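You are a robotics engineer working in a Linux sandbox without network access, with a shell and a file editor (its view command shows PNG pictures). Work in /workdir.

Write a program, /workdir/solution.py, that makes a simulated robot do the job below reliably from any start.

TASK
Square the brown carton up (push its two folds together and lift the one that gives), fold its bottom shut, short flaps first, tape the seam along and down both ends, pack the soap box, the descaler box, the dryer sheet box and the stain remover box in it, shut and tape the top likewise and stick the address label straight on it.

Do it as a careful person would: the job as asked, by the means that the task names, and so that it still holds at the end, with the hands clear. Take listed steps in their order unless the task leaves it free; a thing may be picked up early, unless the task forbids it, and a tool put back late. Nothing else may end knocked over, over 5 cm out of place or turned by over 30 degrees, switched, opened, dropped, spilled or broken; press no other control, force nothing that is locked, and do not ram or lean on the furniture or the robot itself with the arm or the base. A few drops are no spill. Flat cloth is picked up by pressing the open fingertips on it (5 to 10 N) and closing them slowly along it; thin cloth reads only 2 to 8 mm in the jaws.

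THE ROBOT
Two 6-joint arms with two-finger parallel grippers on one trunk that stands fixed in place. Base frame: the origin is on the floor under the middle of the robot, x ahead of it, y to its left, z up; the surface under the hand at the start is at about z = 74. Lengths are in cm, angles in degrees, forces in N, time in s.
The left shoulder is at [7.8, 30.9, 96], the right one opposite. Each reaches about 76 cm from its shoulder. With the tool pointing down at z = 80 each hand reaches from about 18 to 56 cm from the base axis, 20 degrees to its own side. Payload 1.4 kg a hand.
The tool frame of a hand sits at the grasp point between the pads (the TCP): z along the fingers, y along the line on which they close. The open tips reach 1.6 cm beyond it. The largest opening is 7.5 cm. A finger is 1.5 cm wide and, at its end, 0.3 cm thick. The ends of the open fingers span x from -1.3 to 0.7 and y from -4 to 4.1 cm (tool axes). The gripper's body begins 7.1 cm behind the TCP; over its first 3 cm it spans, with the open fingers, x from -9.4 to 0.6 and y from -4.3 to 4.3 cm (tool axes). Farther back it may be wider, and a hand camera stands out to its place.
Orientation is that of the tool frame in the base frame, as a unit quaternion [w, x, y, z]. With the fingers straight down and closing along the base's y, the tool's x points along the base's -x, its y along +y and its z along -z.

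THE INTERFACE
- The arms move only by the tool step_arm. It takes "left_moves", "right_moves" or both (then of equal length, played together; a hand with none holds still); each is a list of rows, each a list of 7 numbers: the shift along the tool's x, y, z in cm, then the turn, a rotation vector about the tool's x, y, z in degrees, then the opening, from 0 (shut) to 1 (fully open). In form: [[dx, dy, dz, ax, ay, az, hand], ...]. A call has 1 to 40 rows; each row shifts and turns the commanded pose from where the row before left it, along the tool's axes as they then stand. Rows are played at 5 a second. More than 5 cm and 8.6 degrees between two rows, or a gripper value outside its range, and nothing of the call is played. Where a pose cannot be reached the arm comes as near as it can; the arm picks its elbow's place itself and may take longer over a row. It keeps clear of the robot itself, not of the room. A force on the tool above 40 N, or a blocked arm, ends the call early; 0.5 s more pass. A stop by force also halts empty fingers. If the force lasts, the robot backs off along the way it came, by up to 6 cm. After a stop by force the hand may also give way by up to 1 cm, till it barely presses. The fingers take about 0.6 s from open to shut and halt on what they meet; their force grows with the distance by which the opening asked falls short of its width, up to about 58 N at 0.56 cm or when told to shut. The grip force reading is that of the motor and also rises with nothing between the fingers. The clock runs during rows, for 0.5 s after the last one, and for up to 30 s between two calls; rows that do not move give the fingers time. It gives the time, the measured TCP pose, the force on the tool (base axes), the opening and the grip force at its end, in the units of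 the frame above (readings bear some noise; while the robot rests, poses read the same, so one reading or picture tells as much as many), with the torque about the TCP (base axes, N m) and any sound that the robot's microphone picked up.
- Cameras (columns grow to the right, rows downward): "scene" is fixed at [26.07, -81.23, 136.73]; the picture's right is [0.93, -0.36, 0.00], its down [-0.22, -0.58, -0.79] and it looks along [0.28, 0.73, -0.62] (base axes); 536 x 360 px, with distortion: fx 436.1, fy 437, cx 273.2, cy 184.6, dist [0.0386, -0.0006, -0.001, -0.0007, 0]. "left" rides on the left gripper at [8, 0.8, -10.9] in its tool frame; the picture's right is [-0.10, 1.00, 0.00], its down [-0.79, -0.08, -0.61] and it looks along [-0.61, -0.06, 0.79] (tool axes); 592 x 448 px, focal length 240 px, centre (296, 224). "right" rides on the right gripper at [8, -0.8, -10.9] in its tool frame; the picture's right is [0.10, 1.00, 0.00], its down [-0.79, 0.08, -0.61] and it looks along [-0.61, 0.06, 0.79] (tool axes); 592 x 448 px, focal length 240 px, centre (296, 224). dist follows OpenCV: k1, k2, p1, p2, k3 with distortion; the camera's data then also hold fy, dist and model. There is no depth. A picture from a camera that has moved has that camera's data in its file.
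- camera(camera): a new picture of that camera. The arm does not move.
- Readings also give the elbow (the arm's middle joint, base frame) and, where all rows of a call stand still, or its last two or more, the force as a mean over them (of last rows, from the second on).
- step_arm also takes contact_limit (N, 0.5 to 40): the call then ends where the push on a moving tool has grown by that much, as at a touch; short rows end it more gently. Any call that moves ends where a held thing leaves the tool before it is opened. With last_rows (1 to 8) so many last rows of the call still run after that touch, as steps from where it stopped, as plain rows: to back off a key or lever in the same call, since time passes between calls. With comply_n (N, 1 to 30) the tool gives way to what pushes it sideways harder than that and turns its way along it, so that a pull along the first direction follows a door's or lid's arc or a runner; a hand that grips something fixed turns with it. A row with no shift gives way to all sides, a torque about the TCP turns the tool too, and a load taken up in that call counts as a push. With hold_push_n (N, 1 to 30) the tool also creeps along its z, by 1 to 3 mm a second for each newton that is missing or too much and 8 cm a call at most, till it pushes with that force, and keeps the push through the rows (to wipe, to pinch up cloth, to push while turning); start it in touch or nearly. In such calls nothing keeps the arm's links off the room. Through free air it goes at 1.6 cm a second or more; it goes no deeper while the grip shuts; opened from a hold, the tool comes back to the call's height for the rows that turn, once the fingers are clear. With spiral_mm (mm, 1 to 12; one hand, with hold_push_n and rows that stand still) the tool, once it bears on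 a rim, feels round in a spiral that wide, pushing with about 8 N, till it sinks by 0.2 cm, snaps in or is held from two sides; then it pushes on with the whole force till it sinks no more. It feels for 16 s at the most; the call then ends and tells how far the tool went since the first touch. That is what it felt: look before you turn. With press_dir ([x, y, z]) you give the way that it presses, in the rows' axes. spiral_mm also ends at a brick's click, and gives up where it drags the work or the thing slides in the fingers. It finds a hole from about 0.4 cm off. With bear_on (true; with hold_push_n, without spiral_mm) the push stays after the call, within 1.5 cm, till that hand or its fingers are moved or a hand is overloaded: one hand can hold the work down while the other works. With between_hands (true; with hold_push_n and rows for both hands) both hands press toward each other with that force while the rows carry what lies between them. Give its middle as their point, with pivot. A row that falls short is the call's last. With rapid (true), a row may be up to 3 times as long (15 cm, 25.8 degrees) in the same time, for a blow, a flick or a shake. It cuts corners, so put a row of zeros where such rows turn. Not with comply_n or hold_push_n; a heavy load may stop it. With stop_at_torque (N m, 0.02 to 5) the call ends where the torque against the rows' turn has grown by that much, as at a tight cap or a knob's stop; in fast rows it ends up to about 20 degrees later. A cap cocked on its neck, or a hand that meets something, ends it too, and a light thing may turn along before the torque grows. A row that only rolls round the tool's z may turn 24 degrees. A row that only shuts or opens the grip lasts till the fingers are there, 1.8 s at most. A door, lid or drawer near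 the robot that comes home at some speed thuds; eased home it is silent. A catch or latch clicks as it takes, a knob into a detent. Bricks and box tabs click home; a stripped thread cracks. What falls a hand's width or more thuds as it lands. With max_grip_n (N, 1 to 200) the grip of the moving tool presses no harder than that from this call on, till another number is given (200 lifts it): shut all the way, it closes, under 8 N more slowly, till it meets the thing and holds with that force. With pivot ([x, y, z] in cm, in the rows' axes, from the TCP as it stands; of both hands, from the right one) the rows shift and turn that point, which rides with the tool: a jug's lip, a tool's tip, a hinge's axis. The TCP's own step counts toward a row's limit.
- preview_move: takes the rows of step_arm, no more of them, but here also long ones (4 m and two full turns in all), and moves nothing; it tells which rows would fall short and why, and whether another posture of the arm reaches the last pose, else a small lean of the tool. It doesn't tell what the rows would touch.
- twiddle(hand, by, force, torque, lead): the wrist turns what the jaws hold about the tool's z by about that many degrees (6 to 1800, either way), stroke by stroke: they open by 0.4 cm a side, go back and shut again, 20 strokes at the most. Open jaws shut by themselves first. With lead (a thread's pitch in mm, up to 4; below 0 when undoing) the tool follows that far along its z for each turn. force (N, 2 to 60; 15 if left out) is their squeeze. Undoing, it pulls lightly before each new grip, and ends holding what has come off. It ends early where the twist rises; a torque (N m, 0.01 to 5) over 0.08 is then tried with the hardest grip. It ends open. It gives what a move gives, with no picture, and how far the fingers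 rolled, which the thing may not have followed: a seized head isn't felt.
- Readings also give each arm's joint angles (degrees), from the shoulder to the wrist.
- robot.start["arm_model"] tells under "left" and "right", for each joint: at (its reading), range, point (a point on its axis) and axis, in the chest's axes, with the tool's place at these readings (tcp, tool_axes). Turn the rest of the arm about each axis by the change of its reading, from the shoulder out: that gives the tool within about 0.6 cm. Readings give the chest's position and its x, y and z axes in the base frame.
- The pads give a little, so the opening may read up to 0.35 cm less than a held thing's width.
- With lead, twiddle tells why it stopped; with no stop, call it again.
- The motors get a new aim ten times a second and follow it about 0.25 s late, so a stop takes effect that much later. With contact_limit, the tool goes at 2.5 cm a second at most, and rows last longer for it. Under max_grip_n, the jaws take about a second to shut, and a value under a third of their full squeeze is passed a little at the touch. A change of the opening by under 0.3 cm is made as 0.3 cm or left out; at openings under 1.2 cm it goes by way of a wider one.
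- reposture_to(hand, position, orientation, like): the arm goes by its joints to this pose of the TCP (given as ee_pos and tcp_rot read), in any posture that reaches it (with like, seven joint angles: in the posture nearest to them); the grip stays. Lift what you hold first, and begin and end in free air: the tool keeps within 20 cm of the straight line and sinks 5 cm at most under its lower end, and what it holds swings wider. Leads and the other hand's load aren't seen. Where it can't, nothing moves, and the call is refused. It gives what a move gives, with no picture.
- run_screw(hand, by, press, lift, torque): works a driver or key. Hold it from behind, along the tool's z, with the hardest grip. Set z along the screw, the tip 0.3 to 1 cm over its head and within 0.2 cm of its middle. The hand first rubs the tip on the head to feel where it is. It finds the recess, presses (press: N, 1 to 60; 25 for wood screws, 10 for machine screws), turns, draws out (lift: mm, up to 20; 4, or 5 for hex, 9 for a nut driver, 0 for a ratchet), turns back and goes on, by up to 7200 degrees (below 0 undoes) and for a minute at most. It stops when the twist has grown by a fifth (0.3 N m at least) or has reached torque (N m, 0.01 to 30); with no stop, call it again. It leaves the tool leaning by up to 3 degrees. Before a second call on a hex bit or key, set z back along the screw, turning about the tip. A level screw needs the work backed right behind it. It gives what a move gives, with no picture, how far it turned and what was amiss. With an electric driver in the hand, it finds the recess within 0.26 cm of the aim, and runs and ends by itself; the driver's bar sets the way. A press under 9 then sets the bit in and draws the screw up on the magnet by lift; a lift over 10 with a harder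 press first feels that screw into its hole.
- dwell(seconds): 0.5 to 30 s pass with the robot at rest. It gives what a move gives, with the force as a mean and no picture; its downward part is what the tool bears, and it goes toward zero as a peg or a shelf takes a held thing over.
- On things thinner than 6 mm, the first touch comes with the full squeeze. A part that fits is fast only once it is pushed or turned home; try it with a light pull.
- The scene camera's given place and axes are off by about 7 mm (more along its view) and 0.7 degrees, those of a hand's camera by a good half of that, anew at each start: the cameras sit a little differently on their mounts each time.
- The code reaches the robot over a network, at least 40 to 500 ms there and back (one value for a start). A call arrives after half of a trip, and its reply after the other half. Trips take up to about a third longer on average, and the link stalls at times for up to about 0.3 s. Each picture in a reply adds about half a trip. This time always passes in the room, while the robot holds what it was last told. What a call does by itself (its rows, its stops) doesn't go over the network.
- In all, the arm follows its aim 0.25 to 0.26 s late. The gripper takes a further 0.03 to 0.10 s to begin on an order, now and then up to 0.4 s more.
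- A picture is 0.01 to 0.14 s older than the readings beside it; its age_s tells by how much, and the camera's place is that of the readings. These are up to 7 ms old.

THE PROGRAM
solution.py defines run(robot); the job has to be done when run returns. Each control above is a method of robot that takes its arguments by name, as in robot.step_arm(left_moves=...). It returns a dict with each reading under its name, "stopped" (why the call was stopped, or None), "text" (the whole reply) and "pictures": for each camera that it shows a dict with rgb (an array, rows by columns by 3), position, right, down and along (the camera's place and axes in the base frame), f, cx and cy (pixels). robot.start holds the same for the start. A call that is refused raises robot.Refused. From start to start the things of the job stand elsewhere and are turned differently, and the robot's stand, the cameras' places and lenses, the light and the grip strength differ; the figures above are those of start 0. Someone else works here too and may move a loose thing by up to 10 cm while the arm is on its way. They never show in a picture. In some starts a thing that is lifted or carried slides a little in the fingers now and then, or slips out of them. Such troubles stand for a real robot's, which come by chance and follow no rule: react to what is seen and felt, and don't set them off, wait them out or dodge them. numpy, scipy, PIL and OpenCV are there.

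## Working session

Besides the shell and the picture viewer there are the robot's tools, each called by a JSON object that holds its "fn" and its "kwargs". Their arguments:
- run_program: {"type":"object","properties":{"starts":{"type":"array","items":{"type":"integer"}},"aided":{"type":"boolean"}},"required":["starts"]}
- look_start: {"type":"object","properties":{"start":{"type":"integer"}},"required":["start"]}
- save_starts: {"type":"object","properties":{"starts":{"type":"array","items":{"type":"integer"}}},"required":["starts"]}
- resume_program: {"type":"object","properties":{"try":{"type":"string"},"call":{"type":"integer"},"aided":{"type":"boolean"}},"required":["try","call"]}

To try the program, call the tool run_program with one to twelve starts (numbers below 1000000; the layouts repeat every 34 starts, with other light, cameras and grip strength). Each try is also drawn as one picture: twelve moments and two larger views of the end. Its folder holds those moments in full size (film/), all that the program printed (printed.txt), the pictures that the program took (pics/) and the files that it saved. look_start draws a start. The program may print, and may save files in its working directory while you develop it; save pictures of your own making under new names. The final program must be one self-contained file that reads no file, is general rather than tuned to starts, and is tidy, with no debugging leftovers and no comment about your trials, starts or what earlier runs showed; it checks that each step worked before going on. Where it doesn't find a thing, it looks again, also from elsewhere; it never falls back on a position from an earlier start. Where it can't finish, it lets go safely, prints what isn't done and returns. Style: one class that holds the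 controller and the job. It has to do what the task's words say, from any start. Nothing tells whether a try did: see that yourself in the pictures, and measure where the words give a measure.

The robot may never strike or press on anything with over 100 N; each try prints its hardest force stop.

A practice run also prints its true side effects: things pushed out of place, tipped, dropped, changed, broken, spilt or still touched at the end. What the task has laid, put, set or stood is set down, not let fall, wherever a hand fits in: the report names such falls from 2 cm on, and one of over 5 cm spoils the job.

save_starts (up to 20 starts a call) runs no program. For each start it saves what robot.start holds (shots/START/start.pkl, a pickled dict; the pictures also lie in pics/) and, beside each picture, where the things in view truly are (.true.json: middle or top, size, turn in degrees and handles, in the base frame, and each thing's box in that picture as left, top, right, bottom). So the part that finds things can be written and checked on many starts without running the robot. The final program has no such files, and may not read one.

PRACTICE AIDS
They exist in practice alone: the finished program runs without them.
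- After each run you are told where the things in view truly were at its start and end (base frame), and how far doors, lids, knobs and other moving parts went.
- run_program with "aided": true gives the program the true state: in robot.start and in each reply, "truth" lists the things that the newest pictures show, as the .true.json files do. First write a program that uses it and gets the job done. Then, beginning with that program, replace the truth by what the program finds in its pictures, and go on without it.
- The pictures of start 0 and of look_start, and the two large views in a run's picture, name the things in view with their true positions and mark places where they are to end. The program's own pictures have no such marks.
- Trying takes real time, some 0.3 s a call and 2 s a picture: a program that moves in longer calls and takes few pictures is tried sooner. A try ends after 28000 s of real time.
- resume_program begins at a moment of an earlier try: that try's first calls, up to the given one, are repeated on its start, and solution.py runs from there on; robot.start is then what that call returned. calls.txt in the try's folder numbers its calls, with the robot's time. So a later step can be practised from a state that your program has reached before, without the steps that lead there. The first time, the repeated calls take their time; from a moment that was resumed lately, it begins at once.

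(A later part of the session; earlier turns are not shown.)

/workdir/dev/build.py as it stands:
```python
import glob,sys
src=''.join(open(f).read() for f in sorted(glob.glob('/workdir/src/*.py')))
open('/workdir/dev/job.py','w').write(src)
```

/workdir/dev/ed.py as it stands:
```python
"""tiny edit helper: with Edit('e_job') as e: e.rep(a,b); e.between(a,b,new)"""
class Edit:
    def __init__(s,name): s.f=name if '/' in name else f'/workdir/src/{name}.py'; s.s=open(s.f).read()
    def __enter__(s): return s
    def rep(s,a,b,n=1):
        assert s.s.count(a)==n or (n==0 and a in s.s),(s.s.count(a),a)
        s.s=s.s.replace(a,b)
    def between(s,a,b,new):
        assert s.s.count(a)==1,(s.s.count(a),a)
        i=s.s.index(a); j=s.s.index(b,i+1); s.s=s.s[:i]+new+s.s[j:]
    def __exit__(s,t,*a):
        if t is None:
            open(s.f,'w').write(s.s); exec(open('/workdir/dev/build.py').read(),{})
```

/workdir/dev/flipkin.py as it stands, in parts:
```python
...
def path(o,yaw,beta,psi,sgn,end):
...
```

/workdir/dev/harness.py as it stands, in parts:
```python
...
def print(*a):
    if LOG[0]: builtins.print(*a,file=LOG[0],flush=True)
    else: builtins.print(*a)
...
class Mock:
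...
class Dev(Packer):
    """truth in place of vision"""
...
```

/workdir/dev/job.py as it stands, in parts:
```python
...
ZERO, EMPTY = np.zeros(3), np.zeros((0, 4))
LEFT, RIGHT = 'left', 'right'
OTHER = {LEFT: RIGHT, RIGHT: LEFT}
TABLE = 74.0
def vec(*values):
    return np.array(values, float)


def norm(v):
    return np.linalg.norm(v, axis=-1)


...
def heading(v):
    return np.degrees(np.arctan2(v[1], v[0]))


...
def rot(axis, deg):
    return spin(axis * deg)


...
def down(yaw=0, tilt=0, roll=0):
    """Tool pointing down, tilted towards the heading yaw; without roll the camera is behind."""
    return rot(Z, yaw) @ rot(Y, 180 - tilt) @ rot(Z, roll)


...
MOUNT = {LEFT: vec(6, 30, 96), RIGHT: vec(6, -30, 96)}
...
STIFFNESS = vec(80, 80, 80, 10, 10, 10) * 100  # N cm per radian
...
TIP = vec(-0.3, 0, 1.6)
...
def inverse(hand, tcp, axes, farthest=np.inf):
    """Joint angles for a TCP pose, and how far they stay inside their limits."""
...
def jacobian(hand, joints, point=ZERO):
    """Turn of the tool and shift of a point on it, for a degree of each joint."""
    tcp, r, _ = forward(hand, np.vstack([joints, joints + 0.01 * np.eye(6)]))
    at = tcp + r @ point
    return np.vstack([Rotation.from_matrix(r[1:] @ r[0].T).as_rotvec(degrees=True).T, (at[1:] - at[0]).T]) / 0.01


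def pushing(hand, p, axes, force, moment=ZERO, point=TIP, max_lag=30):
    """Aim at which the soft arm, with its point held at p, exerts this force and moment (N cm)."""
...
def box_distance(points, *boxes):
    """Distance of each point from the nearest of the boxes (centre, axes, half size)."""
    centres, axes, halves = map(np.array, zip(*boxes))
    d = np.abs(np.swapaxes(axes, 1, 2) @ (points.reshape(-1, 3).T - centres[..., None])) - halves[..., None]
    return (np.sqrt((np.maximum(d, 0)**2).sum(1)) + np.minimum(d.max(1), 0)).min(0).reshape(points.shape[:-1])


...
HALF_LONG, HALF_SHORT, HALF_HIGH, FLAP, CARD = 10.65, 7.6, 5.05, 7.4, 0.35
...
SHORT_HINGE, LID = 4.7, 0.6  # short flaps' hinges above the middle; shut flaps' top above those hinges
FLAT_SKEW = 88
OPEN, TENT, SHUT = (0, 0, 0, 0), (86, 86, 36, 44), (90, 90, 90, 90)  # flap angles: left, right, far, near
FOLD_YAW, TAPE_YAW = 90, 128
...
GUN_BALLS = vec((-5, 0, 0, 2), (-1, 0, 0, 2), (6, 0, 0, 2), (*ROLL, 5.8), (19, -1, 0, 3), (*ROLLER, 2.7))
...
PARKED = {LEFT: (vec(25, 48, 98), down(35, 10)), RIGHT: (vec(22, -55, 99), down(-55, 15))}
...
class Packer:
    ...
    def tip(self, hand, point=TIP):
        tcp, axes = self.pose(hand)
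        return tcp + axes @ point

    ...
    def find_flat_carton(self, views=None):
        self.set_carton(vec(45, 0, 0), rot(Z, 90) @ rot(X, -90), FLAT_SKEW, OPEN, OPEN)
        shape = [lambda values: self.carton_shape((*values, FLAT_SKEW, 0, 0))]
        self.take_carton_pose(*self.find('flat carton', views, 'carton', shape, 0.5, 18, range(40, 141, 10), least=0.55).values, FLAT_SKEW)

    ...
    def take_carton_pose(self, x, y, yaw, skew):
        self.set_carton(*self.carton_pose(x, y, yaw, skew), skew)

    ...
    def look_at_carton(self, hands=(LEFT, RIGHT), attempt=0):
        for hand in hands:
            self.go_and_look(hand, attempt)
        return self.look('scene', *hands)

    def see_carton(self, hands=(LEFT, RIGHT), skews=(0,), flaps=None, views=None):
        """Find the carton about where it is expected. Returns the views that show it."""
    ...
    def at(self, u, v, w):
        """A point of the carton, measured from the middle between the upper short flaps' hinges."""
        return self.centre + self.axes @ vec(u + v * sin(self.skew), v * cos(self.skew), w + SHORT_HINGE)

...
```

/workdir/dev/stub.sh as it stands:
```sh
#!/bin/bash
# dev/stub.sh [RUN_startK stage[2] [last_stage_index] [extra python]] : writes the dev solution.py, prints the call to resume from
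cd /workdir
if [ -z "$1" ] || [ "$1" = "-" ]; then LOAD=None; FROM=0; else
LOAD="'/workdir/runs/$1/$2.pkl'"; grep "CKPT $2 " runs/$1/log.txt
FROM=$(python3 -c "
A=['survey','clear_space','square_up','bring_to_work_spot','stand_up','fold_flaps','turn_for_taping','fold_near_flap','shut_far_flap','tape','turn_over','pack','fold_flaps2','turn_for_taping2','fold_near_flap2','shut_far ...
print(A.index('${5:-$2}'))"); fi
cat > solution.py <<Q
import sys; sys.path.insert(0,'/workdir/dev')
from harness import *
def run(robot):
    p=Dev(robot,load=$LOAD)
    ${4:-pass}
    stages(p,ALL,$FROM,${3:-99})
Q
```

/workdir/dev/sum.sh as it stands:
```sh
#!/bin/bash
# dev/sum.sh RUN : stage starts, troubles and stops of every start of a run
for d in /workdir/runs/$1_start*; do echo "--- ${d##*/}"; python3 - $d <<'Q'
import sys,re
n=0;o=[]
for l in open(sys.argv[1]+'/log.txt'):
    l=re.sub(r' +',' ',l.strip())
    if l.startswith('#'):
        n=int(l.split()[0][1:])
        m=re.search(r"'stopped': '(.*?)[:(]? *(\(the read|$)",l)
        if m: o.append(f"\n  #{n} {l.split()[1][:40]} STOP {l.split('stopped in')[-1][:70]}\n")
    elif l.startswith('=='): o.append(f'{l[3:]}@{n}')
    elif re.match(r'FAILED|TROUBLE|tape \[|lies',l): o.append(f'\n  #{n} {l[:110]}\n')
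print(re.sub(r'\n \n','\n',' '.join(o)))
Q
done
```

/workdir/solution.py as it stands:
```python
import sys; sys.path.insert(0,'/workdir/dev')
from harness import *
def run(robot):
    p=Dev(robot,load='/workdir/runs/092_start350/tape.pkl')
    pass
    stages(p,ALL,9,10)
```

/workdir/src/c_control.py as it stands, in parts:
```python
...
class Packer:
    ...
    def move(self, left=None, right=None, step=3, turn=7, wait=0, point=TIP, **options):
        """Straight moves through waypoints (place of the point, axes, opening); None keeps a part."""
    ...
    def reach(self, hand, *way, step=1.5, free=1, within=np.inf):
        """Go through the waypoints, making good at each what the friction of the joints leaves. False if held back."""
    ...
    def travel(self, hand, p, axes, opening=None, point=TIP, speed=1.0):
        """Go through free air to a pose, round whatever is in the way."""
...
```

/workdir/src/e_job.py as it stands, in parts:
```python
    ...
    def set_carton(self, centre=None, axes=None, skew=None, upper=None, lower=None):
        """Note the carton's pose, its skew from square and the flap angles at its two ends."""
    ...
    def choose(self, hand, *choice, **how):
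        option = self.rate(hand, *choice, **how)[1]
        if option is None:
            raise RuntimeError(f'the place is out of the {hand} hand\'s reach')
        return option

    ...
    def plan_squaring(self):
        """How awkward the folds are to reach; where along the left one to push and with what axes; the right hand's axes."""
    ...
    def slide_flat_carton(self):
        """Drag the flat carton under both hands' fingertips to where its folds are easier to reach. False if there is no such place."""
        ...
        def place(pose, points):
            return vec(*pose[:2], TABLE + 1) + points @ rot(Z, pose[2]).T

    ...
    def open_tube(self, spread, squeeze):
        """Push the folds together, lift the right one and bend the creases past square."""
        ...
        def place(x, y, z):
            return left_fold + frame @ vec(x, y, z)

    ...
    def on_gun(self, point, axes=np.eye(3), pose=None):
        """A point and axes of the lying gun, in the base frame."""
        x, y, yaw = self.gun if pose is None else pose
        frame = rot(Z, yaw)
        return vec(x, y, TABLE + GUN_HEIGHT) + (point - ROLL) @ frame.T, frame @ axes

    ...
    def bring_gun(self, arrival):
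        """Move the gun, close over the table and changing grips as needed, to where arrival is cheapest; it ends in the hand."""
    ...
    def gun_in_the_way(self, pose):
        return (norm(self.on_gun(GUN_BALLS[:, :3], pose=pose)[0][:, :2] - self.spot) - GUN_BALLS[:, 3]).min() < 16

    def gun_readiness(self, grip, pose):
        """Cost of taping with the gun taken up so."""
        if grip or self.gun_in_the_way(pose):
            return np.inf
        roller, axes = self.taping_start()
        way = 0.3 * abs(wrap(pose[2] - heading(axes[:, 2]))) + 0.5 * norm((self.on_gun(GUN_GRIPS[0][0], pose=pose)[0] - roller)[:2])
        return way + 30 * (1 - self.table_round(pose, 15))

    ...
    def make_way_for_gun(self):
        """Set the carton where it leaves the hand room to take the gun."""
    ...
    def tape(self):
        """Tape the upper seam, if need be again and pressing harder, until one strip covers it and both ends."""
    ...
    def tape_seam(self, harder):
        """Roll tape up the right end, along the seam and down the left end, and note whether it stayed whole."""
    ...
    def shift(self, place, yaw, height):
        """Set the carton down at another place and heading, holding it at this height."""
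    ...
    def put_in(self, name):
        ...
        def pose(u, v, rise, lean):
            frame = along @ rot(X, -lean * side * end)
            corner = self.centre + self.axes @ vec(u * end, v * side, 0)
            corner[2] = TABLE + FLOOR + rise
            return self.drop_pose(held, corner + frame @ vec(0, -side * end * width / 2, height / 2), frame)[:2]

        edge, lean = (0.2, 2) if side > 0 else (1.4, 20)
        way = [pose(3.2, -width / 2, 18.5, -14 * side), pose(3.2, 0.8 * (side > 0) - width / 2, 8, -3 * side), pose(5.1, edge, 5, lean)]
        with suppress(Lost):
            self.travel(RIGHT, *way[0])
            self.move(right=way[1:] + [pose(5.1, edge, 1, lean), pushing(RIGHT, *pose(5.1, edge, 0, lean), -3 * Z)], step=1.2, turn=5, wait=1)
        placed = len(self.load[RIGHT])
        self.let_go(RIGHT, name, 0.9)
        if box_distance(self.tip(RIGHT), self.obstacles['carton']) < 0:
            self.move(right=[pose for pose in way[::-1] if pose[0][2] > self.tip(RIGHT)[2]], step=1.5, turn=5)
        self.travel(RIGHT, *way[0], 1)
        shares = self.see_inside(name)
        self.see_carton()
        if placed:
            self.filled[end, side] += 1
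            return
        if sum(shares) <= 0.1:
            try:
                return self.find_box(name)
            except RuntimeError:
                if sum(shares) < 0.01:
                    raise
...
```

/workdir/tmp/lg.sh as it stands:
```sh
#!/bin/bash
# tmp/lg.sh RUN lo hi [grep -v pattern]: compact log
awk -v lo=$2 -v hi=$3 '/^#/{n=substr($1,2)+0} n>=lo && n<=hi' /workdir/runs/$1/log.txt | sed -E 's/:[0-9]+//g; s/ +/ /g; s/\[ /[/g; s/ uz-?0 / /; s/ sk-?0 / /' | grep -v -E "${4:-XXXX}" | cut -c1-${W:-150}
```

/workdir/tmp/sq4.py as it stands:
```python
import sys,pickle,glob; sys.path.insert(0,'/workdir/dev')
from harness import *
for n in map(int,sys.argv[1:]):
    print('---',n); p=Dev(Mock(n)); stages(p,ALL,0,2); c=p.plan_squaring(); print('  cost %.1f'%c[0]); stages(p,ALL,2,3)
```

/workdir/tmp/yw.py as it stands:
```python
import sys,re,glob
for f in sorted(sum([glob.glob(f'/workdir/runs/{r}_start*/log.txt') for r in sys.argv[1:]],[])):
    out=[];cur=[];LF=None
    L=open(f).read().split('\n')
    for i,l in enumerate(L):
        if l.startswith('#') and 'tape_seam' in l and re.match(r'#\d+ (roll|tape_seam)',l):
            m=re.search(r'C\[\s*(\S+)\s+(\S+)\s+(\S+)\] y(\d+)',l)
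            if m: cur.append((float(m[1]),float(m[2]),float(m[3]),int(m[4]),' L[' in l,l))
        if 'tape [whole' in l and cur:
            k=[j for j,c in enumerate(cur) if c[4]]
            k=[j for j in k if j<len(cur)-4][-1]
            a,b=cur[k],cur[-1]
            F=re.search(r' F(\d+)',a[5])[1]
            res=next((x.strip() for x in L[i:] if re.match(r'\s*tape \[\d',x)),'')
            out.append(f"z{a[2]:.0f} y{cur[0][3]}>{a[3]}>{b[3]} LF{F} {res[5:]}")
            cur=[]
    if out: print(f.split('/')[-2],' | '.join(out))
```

```bash
cd /workdir && sed -n 60,260p dev/harness.py | cut -c1-210
```

```text
class Proxy:
    def __init__(s,robot,n=0):
        s.r=robot; s.n=n; s.start=robot.start; s.T={}; s.Refused=robot.Refused; s.note(robot.start); s.mock=type(robot).__name__=='Mock'; s.t0=time.time()
    def note(s,r):
        for t in r.get('truth',[]): s.T[t['name']]=dict(t,n=s.n)
    def carton(s):
        c=carton_truth(s.T)
        if c is None or c[4]!=s.n: return ''
        p,R,sk,fl,_=c
        return f' C{p} y{heading(R[:,0]):.0f} uz{np.degrees(np.arcsin(R[2,0])):.0f} w{heading((np.cross(R[:,0],Z)@R[:,2],R[2,2])):.0f} sk{sk:.0f} '+' '.join(f'{k}{v:.0f}' for k,v in fl.items() if abs(v)>2.5 and
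    def where(s):
        return '/'.join(f'{f.function}:{f.lineno}' for f in inspect.stack(0)[2:] if f.filename.endswith('job.py') and f.function not in('play','move','run','<lambda>','work','follow'))[:60]
    def camera(s,camera):
        r=s.r.camera(camera=camera); s.n+=1; s.note(r)
        if not s.mock:
            with open('shots.pkl','ab') as o: pickle.dump(dict(n=s.n,camera=camera,where=s.where(),T=s.T,state=s.p.state(),reading={k:v for k,v in s.p.reading.items() if k not in('pictures','truth')},pic=r['pic
        return r
    def reposture_to(s,**kw):
        r=s.r.reposture_to(**kw); s.n+=1; s.note(r); print(f"#{s.n} reposture {kw['hand']} moved {norm(vec(*r[kw['hand']+'_ee_pos'])-kw['position']):.1f} dt {r['t']-s.p.reading['t']:.1f}",r['stopped'] or '')
        return r
    def step_arm(s,**kw):
        p=s.p; warn=''; aim=dict(p.command)
        for h in OTHER:
            P,R,g=aim[h]
            for row in kw.get(h+'_moves',[]): P,R,g=P+R@row[:3],R@spin(row[3:6]),row[6]
            aim[h]=(P,R,g)
        old_aim=p.command; p.command=aim
        try: return s.step2(kw)
        finally: p.command=old_aim
    def step2(s,kw):
        p=s.p; warn=''
        for h in OTHER:
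            if h+'_moves' in kw:
                m=inverse(h,*p.command[h][:2])
                if m[1]<3: warn+=f' !!{h} margin {m[1]:.0f} {m[0]}'
                if s.mock:
                    c=p.clearance(h,m[0],p.command[h][2],ignore=list(p.obstacles)+['table'])
                    if c<0:
                        a,ra=p.balls(h,m[0],p.command[h][2]); b,rb=p.balls(OTHER[h],p.joints(OTHER[h]),p.command[OTHER[h]][2])
                        D=norm(a[:,None]-b[None])-ra[:,None]-rb; i,j=np.unravel_index(D.argmin(),D.shape)
                        warn+=f' !!{h} arms {D.min():.1f} ball {i}/{len(a)} {a[i]} vs {j}/{len(b)} trunk {min((box_distance(a,t)-ra).min() for t in TRUNK):.1f}'
        r=s.r.step_arm(**kw); s.n+=1; s.note(r); old=p.reading; p.reading=r
        o=f'#{s.n} {s.where()}'
        for h in OTHER:
            if h+'_moves' in kw: o+=f' {h[0].upper()}{p.tip(h)} e{norm(p.read_pose(h)[0]-p.command[h][0]):.1f} F{norm(p.force(h)):.0f} g{p.gap(h):.2f}'
        extra={k:v for k,v in r.items() if not k.startswith(('left_','right_','chest')) and k not in('t','text','truth','pictures','arm_model','stops so far') and 'joints allow' not in k and v}
        for l in r['text'].split('\n'):
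            if 'leant' in l: warn+=' !!'+l
        if 'label' in o and not s.mock:
            t=s.T['address label']; warn+=f" LAB{'?' if t['n']<s.n else ''}{vec(*t['centre'])} y{t['yaw']:.0f} t{t['tilt']} z{t['foot_top_z']} {t['size']}"
        if not s.mock:
            print(o+s.carton()+warn,str(extra)[:200] if extra else '')
            with open('log.pkl','ab') as f: pickle.dump((s.n,dict(p.command),p.errors.mean,{k:v for k,v in r.items() if k!='pictures'}),f)
        elif warn:
            key=s.where().split(':')[0]
            if key!=getattr(s,'lastkey',''): print(o+warn)
            s.lastkey=key
        return r
PUSH=job.pushing
class Mock:
    mock=True
    class Refused(Exception): pass
    def __init__(s,n):
        from viz import truth
        s.start=pickle.load(open(f'/workdir/shots/{n%34}/start.pkl','rb')); s.start['truth']=list(truth(n).values()); s.rows=0; s.layout=n%34; s.pushes=[]
        def spy(hand,p,axes,*a,**k):
            P,R=PUSH(hand,p,axes,*a,**k); pt=k.get('point',a[2] if len(a)>2 else TIP); s.pushes=s.pushes[-40:]+[(hand,P-R@pt,R,p-axes@pt,axes)]; return P,R
        job.pushing=spy
    def step_arm(s,**k):
        r={a:b for a,b in s.start.items() if a not in('truth','pictures')}; r['stopped']=None; r['text']=''; r['heard']='rip'
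        for h in OTHER:
            p,R,g=s.p.command[h]
            for hh,P1,R1,P0,R0 in s.pushes[::-1]:
                if hh==h and np.abs(R1-R).max()<1e-6 and norm(P1-p)<4: p,R=P0+p-P1,R0; break
            q=Rotation.from_matrix(R).as_quat(); r[h+'_ee_pos']=list(p); r[h+'_tcp_rot']=[q[3],*q[:3]]
            for row in k.get(h+'_moves',[]):
                assert norm(row[:3])<=5 and norm(row[3:6])<=8.6,row
        s.rows+=max(len(k.get(h+'_moves',[])) for h in OTHER)
        return r
    def camera(s,camera): return {'pictures':s.start['pictures']}
class Dev(Packer):
    """truth in place of vision"""
    def __init__(s,robot,load=None):
        px=Proxy(robot); px.p=s
        if px.mock: robot.p=s
        else:
            LOG[0]=open('log.txt','w')
            if not load: pickle.dump({k:v for k,v in robot.start.items()},open('start.pkl','wb'))
        Packer.__init__(s,px)
        if load:
            d=pickle.load(open(load,'rb')); px.n=d.pop('n'); T=d.pop('T'); px.T={**T,**{k:dict(v,n=px.n) for k,v in px.T.items()}} if not px.mock else T
            r=d.pop('reading'); s.__dict__.update(d); s.on_table=np.float32(s.on_table); s.misses=Counter(s.misses)
            if px.mock or 'left_ee_pos' not in s.reading: s.reading=r
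    def state(s): return {k:v for k,v in s.__dict__.items() if k not in SKIP}
    def save(s,name):
        if s.robot.mock: return
        pickle.dump(dict(s.state(),n=s.robot.n,T=s.robot.T,reading={k:v for k,v in s.reading.items() if k!='pictures'}),open(f'{name}.pkl','wb')); print('CKPT',name,'call',s.robot.n)
    def shoot(s,*cams):
        for c in cams: s.robot.camera(camera=c)
    def true_carton(s):
        p,R,sk,fl,n=carton_truth(s.robot.T)
        if n<s.robot.n-3: print('   stale truth',n)
        for flip in (np.diag([1,1,1]),np.diag([1,-1,-1]),np.diag([-1,-1,1]),np.diag([-1,1,-1])):
            if np.trace(s.axes.T@R@flip)>2: break
        R=R@flip
        return p,heading(R[:,0]),sk*(-flip[0,0]*flip[1,1])
    def trust(s,fit,least):
        s.q=fit.found if fit else 0; return Packer.trust(s,fit,least)
    def fit_carton(s,*a,**k):
        f=Packer.fit_carton(s,*a,**k); s.q=f.found; s.flaps_seen=f.values[4:]
        if f.found<0.6: print('   low carton fit q%.2f'%f.found,f.values)
        return f
    def report_carton(s,before):
        p,yaw,sk=s.true_carton(); print('   saw carton: moved',s.centre-before,'err',s.centre-p,'yaw %.1f skew %.1f'%(wrap(heading(s.axes[:,0])-yaw),s.skew-sk),'flaps',s.flaps_seen,'q%.2f'%s.q)
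    def see_carton(s,hands=(LEFT,RIGHT),skews=(0,),flaps=None,views=None):
        if s.robot.mock:
            for h in hands*(views is None): s.go_and_look(h)
            return []
        b=s.centre; v=Packer.see_carton(s,hands,skews,flaps,views); s.report_carton(b); return v
    def see_how_it_lies(s):
        if s.robot.mock: return s.see_carton()
        b=s.centre; Packer.see_how_it_lies(s); s.report_carton(b)
    def tape_found(s,*a): return vec((1,1,1),(0,0,0)) if s.robot.mock else Packer.tape_found(s,*a)
    def see_seam(s):
        if s.robot.mock: s.set_carton(upper=SHUT); return True
        b=s.centre; r=Packer.see_seam(s); s.report_carton(b); return r
    def glance(s,*c):
        if s.robot.mock: return True
        b=s.centre; r=Packer.glance(s,*c)
        if s.skew>70: print('   saw folds',r,thing_error(s,s.robot.T,'carton'),'q%.2f'%s.q,'offsets',s.errors.mean[:12])
        else: s.report_carton(b)
        return r
    def checked(s,name,f,*a):
        if s.robot.mock: return
        b=belief(s,name); f(s,*a); print('   saw',name,'moved',belief(s,name)-b,'err',thing_error(s,s.robot.T,name),'q%.2f'%s.q)
    def see_inside(s,name): return [0.5,0,0,0] if s.robot.mock else Packer.see_inside(s,name)
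    def see_label(s): s.checked('label',Packer.see_label)
    def see_gun(s): s.checked('gun',Packer.see_gun)
    def see_box(s,hand,name): s.checked(name,Packer.see_box,hand,name)
    def look(s,*c):
        return [] if s.robot.mock else Packer.look(s,*c)
    def feel_table(s,h):
        if not s.robot.mock: Packer.feel_table(s,h)
    def survey(s):
        T=s.robot.T
        if not s.robot.mock:
            Packer.survey(s); print('  ',survey_report(s,s.robot.T)); print('   spot',vec(*s.spot),'gun',s.gun,'flat',s.centre,'%.0f'%heading(s.axes[:,0]),'offsets',s.errors.mean[:12]); return
        s.look_round(); c,yaw=flat_truth(T); s.set_carton(c,rot(Z,yaw)@rot(X,-90),FLAT_SKEW,OPEN,OPEN)
        w=pickle.load(open('/workdir/dev/world.pkl','rb'))[s.robot.r.layout]; s.table_edge=5*round(w['edge']/5); g=w['gun']
        if s.robot.r.layout in (23,33): s.table_edge=20
        hy=T['pump housing']['centre'][1] if 'pump housing' in T else {2:56,3:56,16:56,23:36,24:56,25:41,29:46,30:41}[s.robot.r.layout]
        if g[1]>0 or g[2]>35: g=vec(s.table_edge+16,hy-101,10)
        s.set_gun(*(vec(g[0],g[1],0)+rot(Z,g[2])@ROLL)[:2],g[2])
        s.obstacles['back']=(vec(s.table_edge+64,0,TABLE),np.eye(3),vec(20,100,27)); s.obstacles['left']=(vec(s.table_edge+30,min(50,hy-6)+20,TABLE),np.eye(3),vec(30,20,7))
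        s.on_table=np.float32((GRID[...,0]>s.table_edge)&(GRID[...,1]>s.gun[1]-16)); s.gun_home=s.gun; s.choose_spot(); print('   edge',s.table_edge,'spot',vec(*s.spot),'gun',s.gun,'flat',s.centre,'%.0f'%headin
        for n in BOXES: s.set_box(n,T[n]['centre'],T[n]['yaw'])
        s.set_label(*thing_truth(T,'label'))
    def gap(s,h):
        if not s.robot.mock: return Packer.gap(s,h)
        f=inspect.stack(0)[1].function
        return 2.2 if 'gun' in f else BOXES[inspect.stack(0)[1].frame.f_locals['name']][1] if 'box' in f else 0.3
    def rate(s,hand,options,poses,*a,**k):
        c,o=Packer.rate(s,hand,options,poses,*a,**k); s.chosen_cost=c; fs=[f.function for f in inspect.stack(0)[1:4]]
        if not {'grasp_cost','cost','square_up'}&set(fs[:2]) and (s.verbose or c>4): print('   chose',*fs[:2],hand,'cost %.1f'%c,'base',[round(float(c),2) for c,x in options if x is o])
        return c,o
    def see_label_on_lid(s): return s.robot.mock or Packer.see_label_on_lid(s)
    def slide_flat_carton(s):
        b=belief(s,'carton')
        if s.robot.mock:
            goal=[]; tk=s.take_carton_pose
            s.find_flat_carton=lambda v: tk(*inspect.stack(0)[1].frame.f_locals['goal'],FLAT_SKEW)
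        r=Packer.slide_flat_carton(s); print('   slid',r,b,'->',belief(s,'carton'),'cost now %.1f'%s.plan_squaring()[0],'' if s.robot.mock else thing_truth(s.robot.T,'carton')); return r
    def pinches(s,h): return s.robot.mock or Packer.pinches(s,h)
    verbose=False
    def far_flap_angle(s): return Packer.far_flap_angle(s)
    def trace(s,t):
        if not s.robot.mock or 'TROUBLE' in t or 'gun way' in t: print('      ',t)
    def move_box(s,hand,name,places):
        a=s.obstacles[name][0]; r=Packer.move_box(s,hand,name,places); (s.robot.mock and s.chosen_cost<2) or print('   moved',name[:4],hand[0],a[:2],'->',s.obstacles[name][0][:2],len(places),'c%.1f'%s.chosen_co
def stages(p,names,a=0,b=99):
    for i,n in list(enumerate(names))[a:b]:
        p.save(n+'2'*(n in names[:i]))
        if not p.robot.mock: print('==',n)
        try: getattr(p,n)()
        except RuntimeError as e:
            print('FAILED',n,e); p.robot.mock or builtins.print('FAILED',n,e); return False
    p.save('end'); return True
ALL=['survey','clear_space','square_up','bring_to_work_spot','stand_up','fold_flaps','turn_for_taping','fold_near_flap','shut_far_flap','tape','turn_over','pack','fold_flaps','turn_for_taping','fold_near_flap',
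def _see_roller(s):
    if s.robot.mock: return 0
    d=Packer.see_roller(s); T=s.robot.T; MID=vec(9.4,1.7)
    try:
        c,R,*_=carton_truth(T); G=rot(Z,heading(R[:,0]) if sin(heading(R[:,0]))>0 else heading(-R[:,0])); t=T['red tape gun']
        h,m=(G.T@(vec(*x)-c) for x in (t['handles'][0],t['centre']))
        print('   roller true v %.1f seen v %.1f'%(m[1]+(m-h)[1]*1.4,(s.tip(RIGHT,s.roller)-s.centre)@s.axes[:,1]+d))
    except Exception as e: print('   no truth',e)
    return d
Dev.see_roller=_see_roller
Dev.nothing=lambda s:None
```

```bash
cd /workdir && export OMP_NUM_THREADS=1 OPENBLAS_NUM_THREADS=1 && cat > tmp/sh1.py <<'EOF'
import sys,io,contextlib; sys.path.insert(0,'/workdir/dev')
from harness import *
for ck,goal,h in (('tape',128,11.6),('tape',90,11.5),('tape2',128,4.2)):
  for x,y,yaw in ((43,-21,138),(45,-21,146),(46,-20,152),(47.5,-20,157),(49,-19,165),(42,-21,110)):
    p=Dev(Mock(351),load=f'/workdir/runs/092_start351/{ck}.pkl')
    for hd in OTHER: p.command[hd]=(PARKED[hd][0],PARKED[hd][1],1)
    p.set_carton(vec(x,y,p.centre[2]),rot(Z,yaw-heading(p.axes[:,0]))@p.axes,upper=SHUT)
    b=io.StringIO()
    with contextlib.redirect_stdout(b):
        try: p.shift(p.taping_spot,goal,h); r='ok'
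        except RuntimeError as e: r=str(e)
    print(ck,goal,(x,y,yaw),r,' '.join(l.strip()[:40] for l in b.getvalue().split('\n') if 'chose' in l))
p=Dev(Mock(351),load=f'/workdir/runs/092_start351/tape.pkl')
ax=p.axes@down(132,60,-60); P=p.at(7,-5.6,.8); q=inverse(LEFT,P-ax@TIP,ax)[0]; r=jacobian(LEFT,q,TIP)
print(np.degrees(np.r_[ZERO,np.degrees(-11*Z)]@r/STIFFNESS))
EOF
python tmp/sh1.py
```

```text
tape 128 (43, -21, 138) ok 
tape 128 (45, -21, 146) ok 
tape 128 (46, -20, 152) the place is out of the right hand's reach chose choose carry right cost inf base [
tape 128 (47.5, -20, 157) the place is out of the right hand's reach chose choose carry right cost inf base [
tape 128 (49, -19, 165) the place is out of the right hand's reach chose choose carry right cost inf base [
tape 128 (42, -21, 110) ok 
tape 90 (43, -21, 138) ok 
tape 90 (45, -21, 146) ok 
tape 90 (46, -20, 152) the place is out of the right hand's reach chose choose carry right cost inf base [
tape 90 (47.5, -20, 157) the place is out of the right hand's reach chose choose carry right cost inf base [
tape 90 (49, -19, 165) the place is out of the right hand's reach chose choose carry right cost inf base [
tape 90 (42, -21, 110) ok 
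tape2 128 (43, -21, 138) ok 
tape2 128 (45, -21, 146) ok chose choose carry right cost 13.4 base 
tape2 128 (46, -20, 152) ok chose choose carry right cost 65.6 base 
tape2 128 (47.5, -20, 157) the place is out of the right hand's reach chose choose carry right cost inf base [
tape2 128 (49, -19, 165) the place is out of the right hand's reach chose choose carry right cost inf base [
tape2 128 (42, -21, 110) ok 
[ 0.   4.1  2.5  3.9 -8.   1.9]
```

```bash
cd /workdir && export OMP_NUM_THREADS=1 OPENBLAS_NUM_THREADS=1 && cat > tmp/e1.py <<'EOF'
import sys; sys.path.insert(0,'/workdir/dev')
from ed import Edit
with Edit('e_job') as e:
    e.between("    def slide_flat_carton(self):","    def open_tube(",'''    def slide_flat_carton(self):
        """Drag the flat carton to where its folds are easier to reach. False if there is no such place."""
        start = vec(*self.centre[:2], heading(self.axes[:, 0]))
        others = [box for name, box in self.obstacles.items() if name != 'carton']
        sheet = vec(*product(np.linspace(-18, 18, 13), np.linspace(-12.4, 12.4, 9), [1]))

        def cost(goal):
            if min(box_distance(placed(start + (goal - start) * t, sheet), *others).min() - t for t in (0.3, 0.6, 1)) < 0:
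                return np.inf
            self.take_carton_pose(*goal, FLAT_SKEW)
            return self.plan_squaring()[0] + 0.25 * norm((goal - start) * vec(1, 1, 0.2)) + max(0, self.table_edge + 14 - goal[0])

        goals = [start + step for step in product((0, -3, -6, -9), (0, -3, 3, -6, 6), vec(0, 0.5, 1) * (FOLD_YAW - start[2]))]
        goal = min(goals, key=cost)
        self.take_carton_pose(*start, FLAT_SKEW)
        if goal is goals[0]:
            return False
        self.drag_carton(goal, [(0.3 * (15 - u) + 0.2 * v, vec(u, v, 1)) for u in (15, 12, 9) for v in (0, 3, 8)])
        self.find_flat_carton(self.look_at_carton())
        return True

    def drag_carton(self, goal, spots):
        """Drag the carton to a place and heading under both hands' fingertips, set on the best of the (cost, (u, v, height)) spots."""
        start, grips = vec(*self.centre[:2], heading(self.axes[:, 0])), {}
        for hand, side in ((LEFT, 1), (RIGHT, -1)):
            options = [(cost + 0.04 * tilt, (spot * vec(side, 1, 1), down(heading(self.centre - MOUNT[hand]), tilt)))
                       for cost, spot in spots for tilt in (10, 25, 40)]
            grips[hand] = self.choose(hand, options, lambda o: [(placed(pose, o[0]), o[1], 0) for pose in (start, goal)], ('carton', 'table', 'arm'))
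            self.travel(hand, placed(start, grips[hand][0]) + 5 * Z, grips[hand][1], 0)

        def pressed(hand, t, force):
            point, axes = grips[hand]
            pull = placed(goal, point) - placed(start, point)
            return pushing(hand, placed(start + (goal - start) * t, point), axes, force * (0.4 * (t > 0) * pull / max(norm(pull), 2) - Z))

        self.move(**{hand: [pressed(hand, t, force) for t, force in ((0, 0), (0, 7), (0.1, 7), (0.5, 7), (1, 7))] for hand in OTHER}, step=0.8, wait=2)
        self.move(**{hand: [(self.tip(hand) + rise * Z, grips[hand][1]) for rise in (0, 6)] for hand in OTHER}, step=1.5)
        self.take_carton_pose(*goal, self.skew)

''')
    e.rep('''holding it at this height."""
''','''holding it at this height."""
        if heading(self.axes[:, 0]) > TAPE_YAW + 17 and self.upper == SHUT:  # its right wall faces away from the arm
            self.drag_carton(vec(*self.taping_spot, TAPE_YAW), [(0, vec(8.5, v, self.at(0, 0, LID)[2] - TABLE)) for v in (0, -4, 4)])
            self.see_carton()
''')
    # gun recovery keeps more distance; pressing harder only after a real try
    e.rep('''    def gun_in_the_way(self, pose):
        return (norm(self.on_gun(GUN_BALLS[:, :3], pose=pose)[0][:, :2] - self.spot) - GUN_BALLS[:, 3]).min() < 16
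''','''    def gun_distance(self, pose):
        """How far the lying gun is from the middle of the carton's working space."""
        return (norm(self.on_gun(GUN_BALLS[:, :3], pose=pose)[0][:, :2] - self.spot) - GUN_BALLS[:, 3]).min()
''')
    e.rep("if grip or self.gun_in_the_way(pose):","if grip or self.gun_distance(pose) < 16:")
    e.rep("if self.gun_in_the_way(self.gun):","if self.gun_distance(self.gun) < 16:")
    e.rep("""            self.make_way_for_gun()
            self.bring_gun(self.gun_readiness)
""","""            self.make_way_for_gun()
            self.bring_gun(lambda grip, pose: self.gun_readiness(0, pose) + 4 * max(0, 21 - self.gun_distance(pose)))
""")
    e.rep("""        for attempt in range(5):
            self.whole = False
            try:
                self.tape_seam(min(attempt, 2))
""","""        strips = 0
        for attempt in range(7):
            self.whole = False
            try:
                self.tape_seam(min(strips, 2))
                strips += 1
""")
    e.rep("(self.whole or attempt > 2)","(self.whole or strips > 2 or attempt > 4)")
    e.rep("beside, -11 * Z, max_lag=11)","beside, -15 * Z, max_lag=11)")
    e.rep("wall, side, top = HALF_LONG + 1.45, 6.5 + harder, 10 + harder / 2","wall, side, top = HALF_LONG + 1.45, 6.5 + harder / 2, 10 + harder / 2")
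with Edit('a_base') as e:
    e.rep('''def down(yaw''','''def placed(pose, points):
    """Points of a thing that rests on the table at this (x, y, heading)."""
    return vec(*pose[:2], TABLE) + points @ rot(Z, pose[2]).T


def down(yaw''')
EOF
python tmp/e1.py && grep -n "placed" src/e_job.py | cut -c1-100; sed -i 's/        placed = len(self.load\[RIGHT\])/        inside = len(self.load[RIGHT])/; s/        if placed:/        if inside:/' src/e_job.py && python dev/build.py && python tmp/sh1.py
```

```text
85:            if min(box_distance(placed(start + (goal - start) * t, sheet), *others).min() - t for
105:            grips[hand] = self.choose(hand, options, lambda o: [(placed(pose, o[0]), o[1], 0) fo
106:            self.travel(hand, placed(start, grips[hand][0]) + 5 * Z, grips[hand][1], 0)
110:            pull = placed(goal, point) - placed(start, point)
111:            return pushing(hand, placed(start + (goal - start) * t, point), axes, force * (0.4 *
1064:        placed = len(self.load[RIGHT])
1071:        if placed:
tape 128 (43, -21, 138) ok 
tape 128 (45, -21, 146) the left arm has no clear way to [ 40. -13.  97.] 
tape 128 (46, -20, 152) the left arm has no clear way to [ 40. -12.  97.] 
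tape 128 (47.5, -20, 157) ok 
tape 128 (49, -19, 165) ok 
tape 128 (42, -21, 110) ok 
tape 90 (43, -21, 138) ok 
tape 90 (45, -21, 146) the left arm has no clear way to [ 40. -13.  97.] 
tape 90 (46, -20, 152) the left arm has no clear way to [ 40. -12.  97.] 
tape 90 (47.5, -20, 157) ok 
tape 90 (49, -19, 165) ok 
tape 90 (42, -21, 110) ok 
tape2 128 (43, -21, 138) ok 
tape2 128 (45, -21, 146) ok 
tape2 128 (46, -20, 152) ok 
tape2 128 (47.5, -20, 157) ok 
tape2 128 (49, -19, 165) the right arm has no clear way to [ 56. -25.  90.] 
tape2 128 (42, -21, 110) ok 
[ 0.   4.1  2.5  3.9 -8.   1.9]
```

```bash
cd /workdir && export OMP_NUM_THREADS=1 OPENBLAS_NUM_THREADS=1 && cat > tmp/e1.py <<'EOF'
import sys; sys.path.insert(0,'/workdir/dev')
from ed import Edit
with Edit('e_job') as e:
    e.rep("""            grips[hand] = self.choose(hand, options, lambda o: [(placed(pose, o[0]), o[1], 0) for pose in (start, goal)], ('carton', 'table', 'arm'))
""","""            grips[hand] = self.choose(hand, options, lambda o: [(placed(pose, o[0]) + rise * Z, o[1], 0) for pose in (start, goal) for rise in (0, 5)],
                                      ('carton', 'table', 'arm'))
""")
    e.rep("for cost, spot in spots for tilt in (10, 25, 40)]","for cost, spot in spots for tilt in (10, 25, 40, 50)]")
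EOF
python tmp/e1.py && python tmp/sh1.py; python tmp/sq4.py 0 6 8 9 12 14 15 19 27 29 30 2>&1 | grep -E "^---|slid|FAIL|chose" | cut -c1-120 | paste -sd' ' | sed 's/--- /\n/g' | cut -c1-200; dev/stub.sh 092_start350 tape 11
```

```text
tape 128 (43, -21, 138) ok 
tape 128 (45, -21, 146) ok 
tape 128 (46, -20, 152) ok 
tape 128 (47.5, -20, 157) ok 
tape 128 (49, -19, 165) ok 
tape 128 (42, -21, 110) ok 
tape 90 (43, -21, 138) ok 
tape 90 (45, -21, 146) ok 
tape 90 (46, -20, 152) ok 
tape 90 (47.5, -20, 157) ok 
tape 90 (49, -19, 165) ok 
tape 90 (42, -21, 110) ok 
tape2 128 (43, -21, 138) ok 
tape2 128 (45, -21, 146) ok 
tape2 128 (46, -20, 152) ok 
tape2 128 (47.5, -20, 157) ok 
tape2 128 (49, -19, 165) ok 
tape2 128 (42, -21, 110) ok 
[ 0.   4.1  2.5  3.9 -8.   1.9]

0    slid True [ 52.2 -27.4  90.3] -> [ 49.2 -24.4  90.1] cost now 1.0  
6    chose plan_squaring <module> left cost 48.5 base [1.1]    slid True [48.3 -9.3 76.2] -> [42.3 -9.3 90. ] cost now 0.3  
8    slid True [ 46.5 -15.6 118. ] -> [ 46.5 -15.6  90. ] cost now 0.0  
9    slid True [ 48.7 -18.9 112.4] -> [ 48.7 -15.9 101.2] cost now 1.7  
12    slid True [ 52.4 -29.   90. ] -> [ 49.4 -23.   90. ] cost now 1.0  
14    slid True [ 49.  -22.4 105.5] -> [ 46.  -19.4  90. ] cost now 0.2  
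15    chose plan_grasp take_box left cost 5.1 base [4.76]    chose plan_grasp take_box left cost 4.1 base [3.76]    chose plan_squaring <module> right cost 5.7 base [3.8]    slid True [ 42.9 -23.9 112
19    slid True [ 52.4 -24.   90. ] -> [ 49.4 -24.   90. ] cost now 1.0  
27    chose plan_squaring <module> right cost inf base []    slid True [ 48.7 -29.6 122.3] -> [ 45.7 -26.6  90. ] cost now 1.1  
29    chose plan_squaring <module> right cost 4.7 base [4.7]    slid True [ 50.1 -17.8 118.3] -> [ 44.1 -20.8  90. ] cost now 0.0  
30    slid True [ 50.2 -24.6  97.3] -> [ 50.2 -24.6  90. ] cost now 1.1 
CKPT tape call 179
```

{"fn": "resume_program", "kwargs": {"try": "092_start350", "call": 179, "aided": true}}

```text
start 350: the program ran to its end; ended at 550 s after 107 calls; force stops 0; side effects: none; picture: runs/098_start350/film.png
truly, at the start (base frame, cm): brown carton middle [40.7, -22.4, 74.2], turned -101.0 degrees; soap box middle [34.7, 1.4, 75.6], turned 140.0 degrees; brown carton inside top [36.3, -21.6, 81.8], turned -101.0 degrees; descaler box middle [33.5, 14.9, 76.1], turned -163.0 degrees; dryer sheet box middle [46.4, 1.5, 75.8], turned 32.0 degrees; stain remover box middle [61.4, -7.2, 75.8], turned 109.0 degrees; address label middle [59.2, 6.3, 81.5], turned -86.0 degrees; pump housing middle [37.5, 36.0, 77.2], turned -90.0 degrees; brown carton front bottom flap middle [31.9, -20.7, 74.2], turned to 0.0 degrees (shut 90.0, open 0.0); brown carton left bottom flap middle [32.9, -17.9, 74.8], turned to 0.0 degrees (shut 90.0, open 0.0); brown carton back bottom flap middle [29.2, -35.5, 75.1], turned to 0.0 degrees (shut 90.0, open 0.0); brown carton left wall middle [41.2, -19.4, 74.8], turned to 2.0 degrees (shut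 90.0, open 0.0); pump gasket middle [44.9, 56.0, 81.3], turned -90.0 degrees; brown carton back wall middle [37.9, -37.1, 75.1], turned to 178.0 degrees (shut 90.0, open 0.0); scrap tray middle [49.4, 37.0, 75.2], turned -90.0 degrees; brown carton left top flap middle [49.6, -21.0, 74.8], turned to 0.0 degrees (shut 90.0, open 0.0)
truly, at the end (base frame, cm): brown carton middle [47.2, -21.6, 79.2], turned -93.0 degrees; soap box middle [47.1, 15.7, 75.6], turned 179.0 degrees; brown carton inside top [39.5, -21.2, 74.8], turned -93.0 degrees; descaler box middle [33.5, 14.9, 76.1], turned -163.0 degrees; dryer sheet box middle [47.0, 7.0, 75.8], turned 0.0 degrees; stain remover box middle [54.8, 24.5, 75.8], turned 178.0 degrees; address label middle [59.2, 6.3, 81.5], turned -86.0 degrees; brown carton right top flap middle [38.9, -31.8, 87.7], turned to 0.0 degrees (shut 90.0, open 0.0); brown carton left top flap middle [40.1, -10.6, 87.7], turned to 1.4 degrees (shut 90.0, open 0.0); brown carton back top flap middle [31.8, -20.7, 88.1], turned to -0.2 degrees (shut 90.0, open 0.0); brown carton right wall middle [38.9, -31.8, 79.2], turned to 90.3 degrees (shut 90.0, open 0.0); brown carton left wall middle [40.1, -10.5, 79.2], turned to 90.3 degrees (shut 90.0, open 0.0); brown carton front top flap middle [47.1, -21.6, 88.1], turned to 0.9 degrees (shut 90.0, open 0.0); brown carton back wall middle [31.9, -20.7, 79.2], turned to 89.7 degrees (shut 90.0, open 0.0); brown carton right bottom flap middle [39.2, -28.0, 74.6], turned to 89.9 degrees (shut 90.0, open 0.0); brown carton left bottom flap middle [39.9, -14.3, 74.6], turned to 89.9 degrees (shut 90.0, open 0.0)
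truly, parts that move: brown carton front bottom flap turns from 90 (shut) to 0 (open) degrees: 0 at the start, 0 to 90.3 on the way, 90.2 at the end; brown carton left bottom flap turns from 90 (shut) to 0 (open) degrees: 0 at the start, 0 to 90 on the way, 89.9 at the end; brown carton back bottom flap turns from 90 (shut) to 0 (open) degrees: 0 at the start, 0 to 90.3 on the way, 90.2 at the end; brown carton left wall turns from 90 (shut) to 0 (open) degrees: 2 at the start, 2 to 90.3 on the way, 90.3 at the end; brown carton back wall turns from 90 (shut) to 0 (open) degrees: 178 at the start, 89.7 to 178 on the way, 89.7 at the end; brown carton left top flap turns from 90 (shut) to 0 (open) degrees: 0 at the start, 0 to 1.4 on the way, 1.4 at the end; brown carton right bottom flap turns from 90 (shut) to 0 (open) degrees: 90 at the start, 89.9 to 90 on the way, 89.9 at the end; brown carton right wall turns from 90 (shut) to 0 (open) degrees: 90.3 at the start, 90.3 to 90.3 on the way, 90.3 at the end
```

```bash
cd /workdir && dev/sum.sh 098; python tmp/yw.py 098; tmp/lg.sh 098_start350 200 500 "carry|go_and_look|roller error|reach/|grip/|release_gun|roll/" | grep -E "gun way|tape \[|late|wall|TROUBLE|#28[0-9]"; tail -5 runs/098_start350/log.txt | cut -c1-200; cat runs/098_start350/calls.txt | tail -2; grep CKPT runs/098_start350/log.txt
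```

```text
--- 098_start350
tape@0 
  #246 tape [whole True
  #252 tape [1. 1.] bare [0. 0.]
 turn_over@252 
  #283 lies 0 0 q0.85 [1. 0.]

098_start350 z87 y126>127>127 LF18 [1. 1.] bare [0. 0.]
 late -0.1
 wall 0.4
 tape [whole True
 tape [1. 1.] bare [0. 0.]
#282 travel:636/go_and_look:711/look_at_carton:848/see_how_it_lie L[ 33.5  -0.6 101.1] e0.4 F4 g7.47 C[ 39.5 -21.2  79.2] y87 uz-0 w90 sk-0  
#283 travel:636/go_and_look:711/look_at_carton:848/see_how_it_lie R[ 31.  -33.3 101.2] e0.3 F1 g7.49 C[ 39.5 -21.2  79.2] y87 uz-0 w90 sk-0  
       lies 0 0 q0.85 [1. 0.]
   saw carton: moved [-1.1 -0.2  0. ] err [ 0.3 -0.1  0.2] yaw 1.2 skew 0.0 flaps [1.1 2.3] q0.85
CKPT end call 286
285 550.0 s camera
286 550.2 s camera
CKPT tape call 179
CKPT turn_over call 255
CKPT end call 286
```

```bash
cd /workdir && tmp/lg.sh 098_start350 196 200; dev/stub.sh 097_start350 tape 11 "p.robot.n=202; p.command[LEFT]=(*p.command[LEFT][:2],0.45); p.command[RIGHT]=(*p.command[RIGHT][:2],1); p.renew_aims({h:p.reading for h in OTHER}); p.gun_moved=True"; head -3 runs/097_start350/calls.txt; grep -n "^20[1-3] " runs/097_start350/calls.txt
```

```text
#196 grip/grasp_gun/bring_gun/take_gun/tape_se R[46.7 -55.9 75.4] e0.5 F1 g2.19 C[41.3 -20.8 86.6] y126 w-90 bB88 ft3 
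#197 bring_gun/take_gun/tape_seam/tape R[45.7 -45.8 77.9] e1.5 F4 g2.19 C[41.4 -20.8 86.6] y126 w-90 bB88 
#198 take_gun/tape_seam/tape R[45.4 -45.7 79.5] e2.2 F4 g2.19 C[41.4 -20.8 86.6] y126 w-90 bB88 
#199 travel/take_gun/tape_seam/tape R[50.8 -29.4 112.5] e3.6 F5 g2.19 C[41.3 -20.8 86.6] y126 w-90 bB88 ft3 
 saw carton: moved [-0.3 0.1 0. ] err [0.3 -0.1 -0.2] yaw 0.9 skew 1.1 flaps [92.2 93.3] q0.85
CKPT tape call 179
1 1.9 s step_arm
2 4.8 s step_arm
3 4.9 s camera
201:201 384.9 s step_arm
202:202 387.4 s step_arm
203:203 387.6 s camera
```

{"fn": "resume_program", "kwargs": {"try": "097_start350", "call": 202, "aided": true}}

```text
start 350: the program ran to its end; ended at 718 s after 188 calls; force stops 0; side effects: none; picture: runs/099_start350/film.png
truly, at the start (base frame, cm): brown carton middle [40.7, -22.4, 74.2], turned -101.0 degrees; soap box middle [34.7, 1.4, 75.6], turned 140.0 degrees; brown carton inside top [36.3, -21.6, 81.8], turned -101.0 degrees; descaler box middle [33.5, 14.9, 76.1], turned -163.0 degrees; dryer sheet box middle [46.4, 1.5, 75.8], turned 32.0 degrees; stain remover box middle [61.4, -7.2, 75.8], turned 109.0 degrees; address label middle [59.2, 6.3, 81.5], turned -86.0 degrees; pump housing middle [37.5, 36.0, 77.2], turned -90.0 degrees; brown carton front bottom flap middle [31.9, -20.7, 74.2], turned to 0.0 degrees (shut 90.0, open 0.0); brown carton left bottom flap middle [32.9, -17.9, 74.8], turned to 0.0 degrees (shut 90.0, open 0.0); brown carton back bottom flap middle [29.2, -35.5, 75.1], turned to 0.0 degrees (shut 90.0, open 0.0); brown carton left wall middle [41.2, -19.4, 74.8], turned to 2.0 degrees (shut 90.0, open 0.0); pump gasket middle [44.9, 56.0, 81.3], turned -90.0 degrees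; brown carton back wall middle [37.9, -37.1, 75.1], turned to 178.0 degrees (shut 90.0, open 0.0); scrap tray middle [49.4, 37.0, 75.2], turned -90.0 degrees; brown carton left top flap middle [49.6, -21.0, 74.8], turned to 0.0 degrees (shut 90.0, open 0.0)
truly, at the end (base frame, cm): brown carton middle [46.3, -21.2, 79.2], turned -92.0 degrees; soap box middle [47.1, 15.7, 75.6], turned 179.0 degrees; brown carton inside top [38.6, -21.0, 74.8], turned -92.0 degrees; descaler box middle [33.5, 14.9, 76.1], turned -163.0 degrees; dryer sheet box middle [47.0, 7.0, 75.8], turned 0.0 degrees; stain remover box middle [54.8, 24.5, 75.8], turned 178.0 degrees; address label middle [59.2, 6.3, 81.5], turned -86.0 degrees; brown carton right top flap middle [38.3, -31.5, 87.7], turned to 1.4 degrees (shut 90.0, open 0.0); brown carton left top flap middle [38.9, -10.3, 87.7], turned to 1.0 degrees (shut 90.0, open 0.0); brown carton back top flap middle [31.0, -20.7, 88.1], turned to 1.0 degrees (shut 90.0, open 0.0); brown carton right wall middle [38.3, -31.6, 79.2], turned to 89.9 degrees (shut 90.0, open 0.0); brown carton left wall middle [38.9, -10.3, 79.2], turned to 89.9 degrees (shut 90.0, open 0.0); brown carton front top flap middle [46.3, -21.2, 88.1], turned to 0.1 degrees (shut 90.0, open 0.0); brown carton back wall middle [30.9, -20.7, 79.2], turned to 90.1 degrees (shut 90.0, open 0.0); brown carton right bottom flap middle [38.4, -27.8, 74.6], turned to 89.9 degrees (shut 90.0, open 0.0); brown carton left bottom flap middle [38.8, -14.1, 74.6], turned to 89.9 degrees (shut 90.0, open 0.0)
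truly, parts that move: brown carton front bottom flap turns from 90 (shut) to 0 (open) degrees: 0 at the start, 0 to 90.3 on the way, 90.2 at the end; brown carton left bottom flap turns from 90 (shut) to 0 (open) degrees: 0 at the start, 0 to 90 on the way, 89.9 at the end; brown carton back bottom flap turns from 90 (shut) to 0 (open) degrees: 0 at the start, 0 to 90.3 on the way, 90.2 at the end; brown carton left wall turns from 90 (shut) to 0 (open) degrees: 2 at the start, 2 to 90.3 on the way, 89.9 at the end; brown carton back wall turns from 90 (shut) to 0 (open) degrees: 178 at the start, 89.7 to 178 on the way, 90.1 at the end; brown carton left top flap turns from 90 (shut) to 0 (open) degrees: 0 at the start, 0 to 1.1 on the way, 1 at the end; brown carton right bottom flap turns from 90 (shut) to 0 (open) degrees: 90 at the start, 87.1 to 90 on the way, 89.9 at the end; brown carton right wall turns from 90 (shut) to 0 (open) degrees: 90.3 at the start, 89.9 to 90.3 on the way, 89.9 at the end
```

```bash
cd /workdir && dev/sum.sh 099; python tmp/yw.py 099; dev/stub.sh 097_start350 tape 11 "p.robot.n=407; p.command[LEFT]=(*p.command[LEFT][:2],0); p.command[RIGHT]=(*p.command[RIGHT][:2],1); p.renew_aims({h:p.reading for h in OTHER}); p.set_carton(vec(47,-20,p.centre[2]),rot(Z,28)@p.axes,upper=SHUT); p.find_gun(); p.see_carton()" turn_over; grep -n "^40[5-9] " runs/097_start350/calls.txt
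```

```text
--- 099_start350
tape@204 
  #208 TROUBLE the tape gun is out of reach
  #246 tape [0.1 0. ] bare [0.9 1. ]
  #251 tape [0.1 0. ] bare [0.9 1. ]
  #350 tape [whole True
  #356 tape [1. 1.] bare [0. 0.]
 turn_over@356 
  #387 lies 0 0 q0.87 [1. 0.]

099_start350 z87 y128>128>128 LF17 [1. 1.] bare [0. 0.]
CKPT tape call 179
405:405 733.3 s step_arm
406:406 734.9 s step_arm
407:407 736.3 s step_arm
408:408 741.2 s step_arm
409:409 743.3 s step_arm
```

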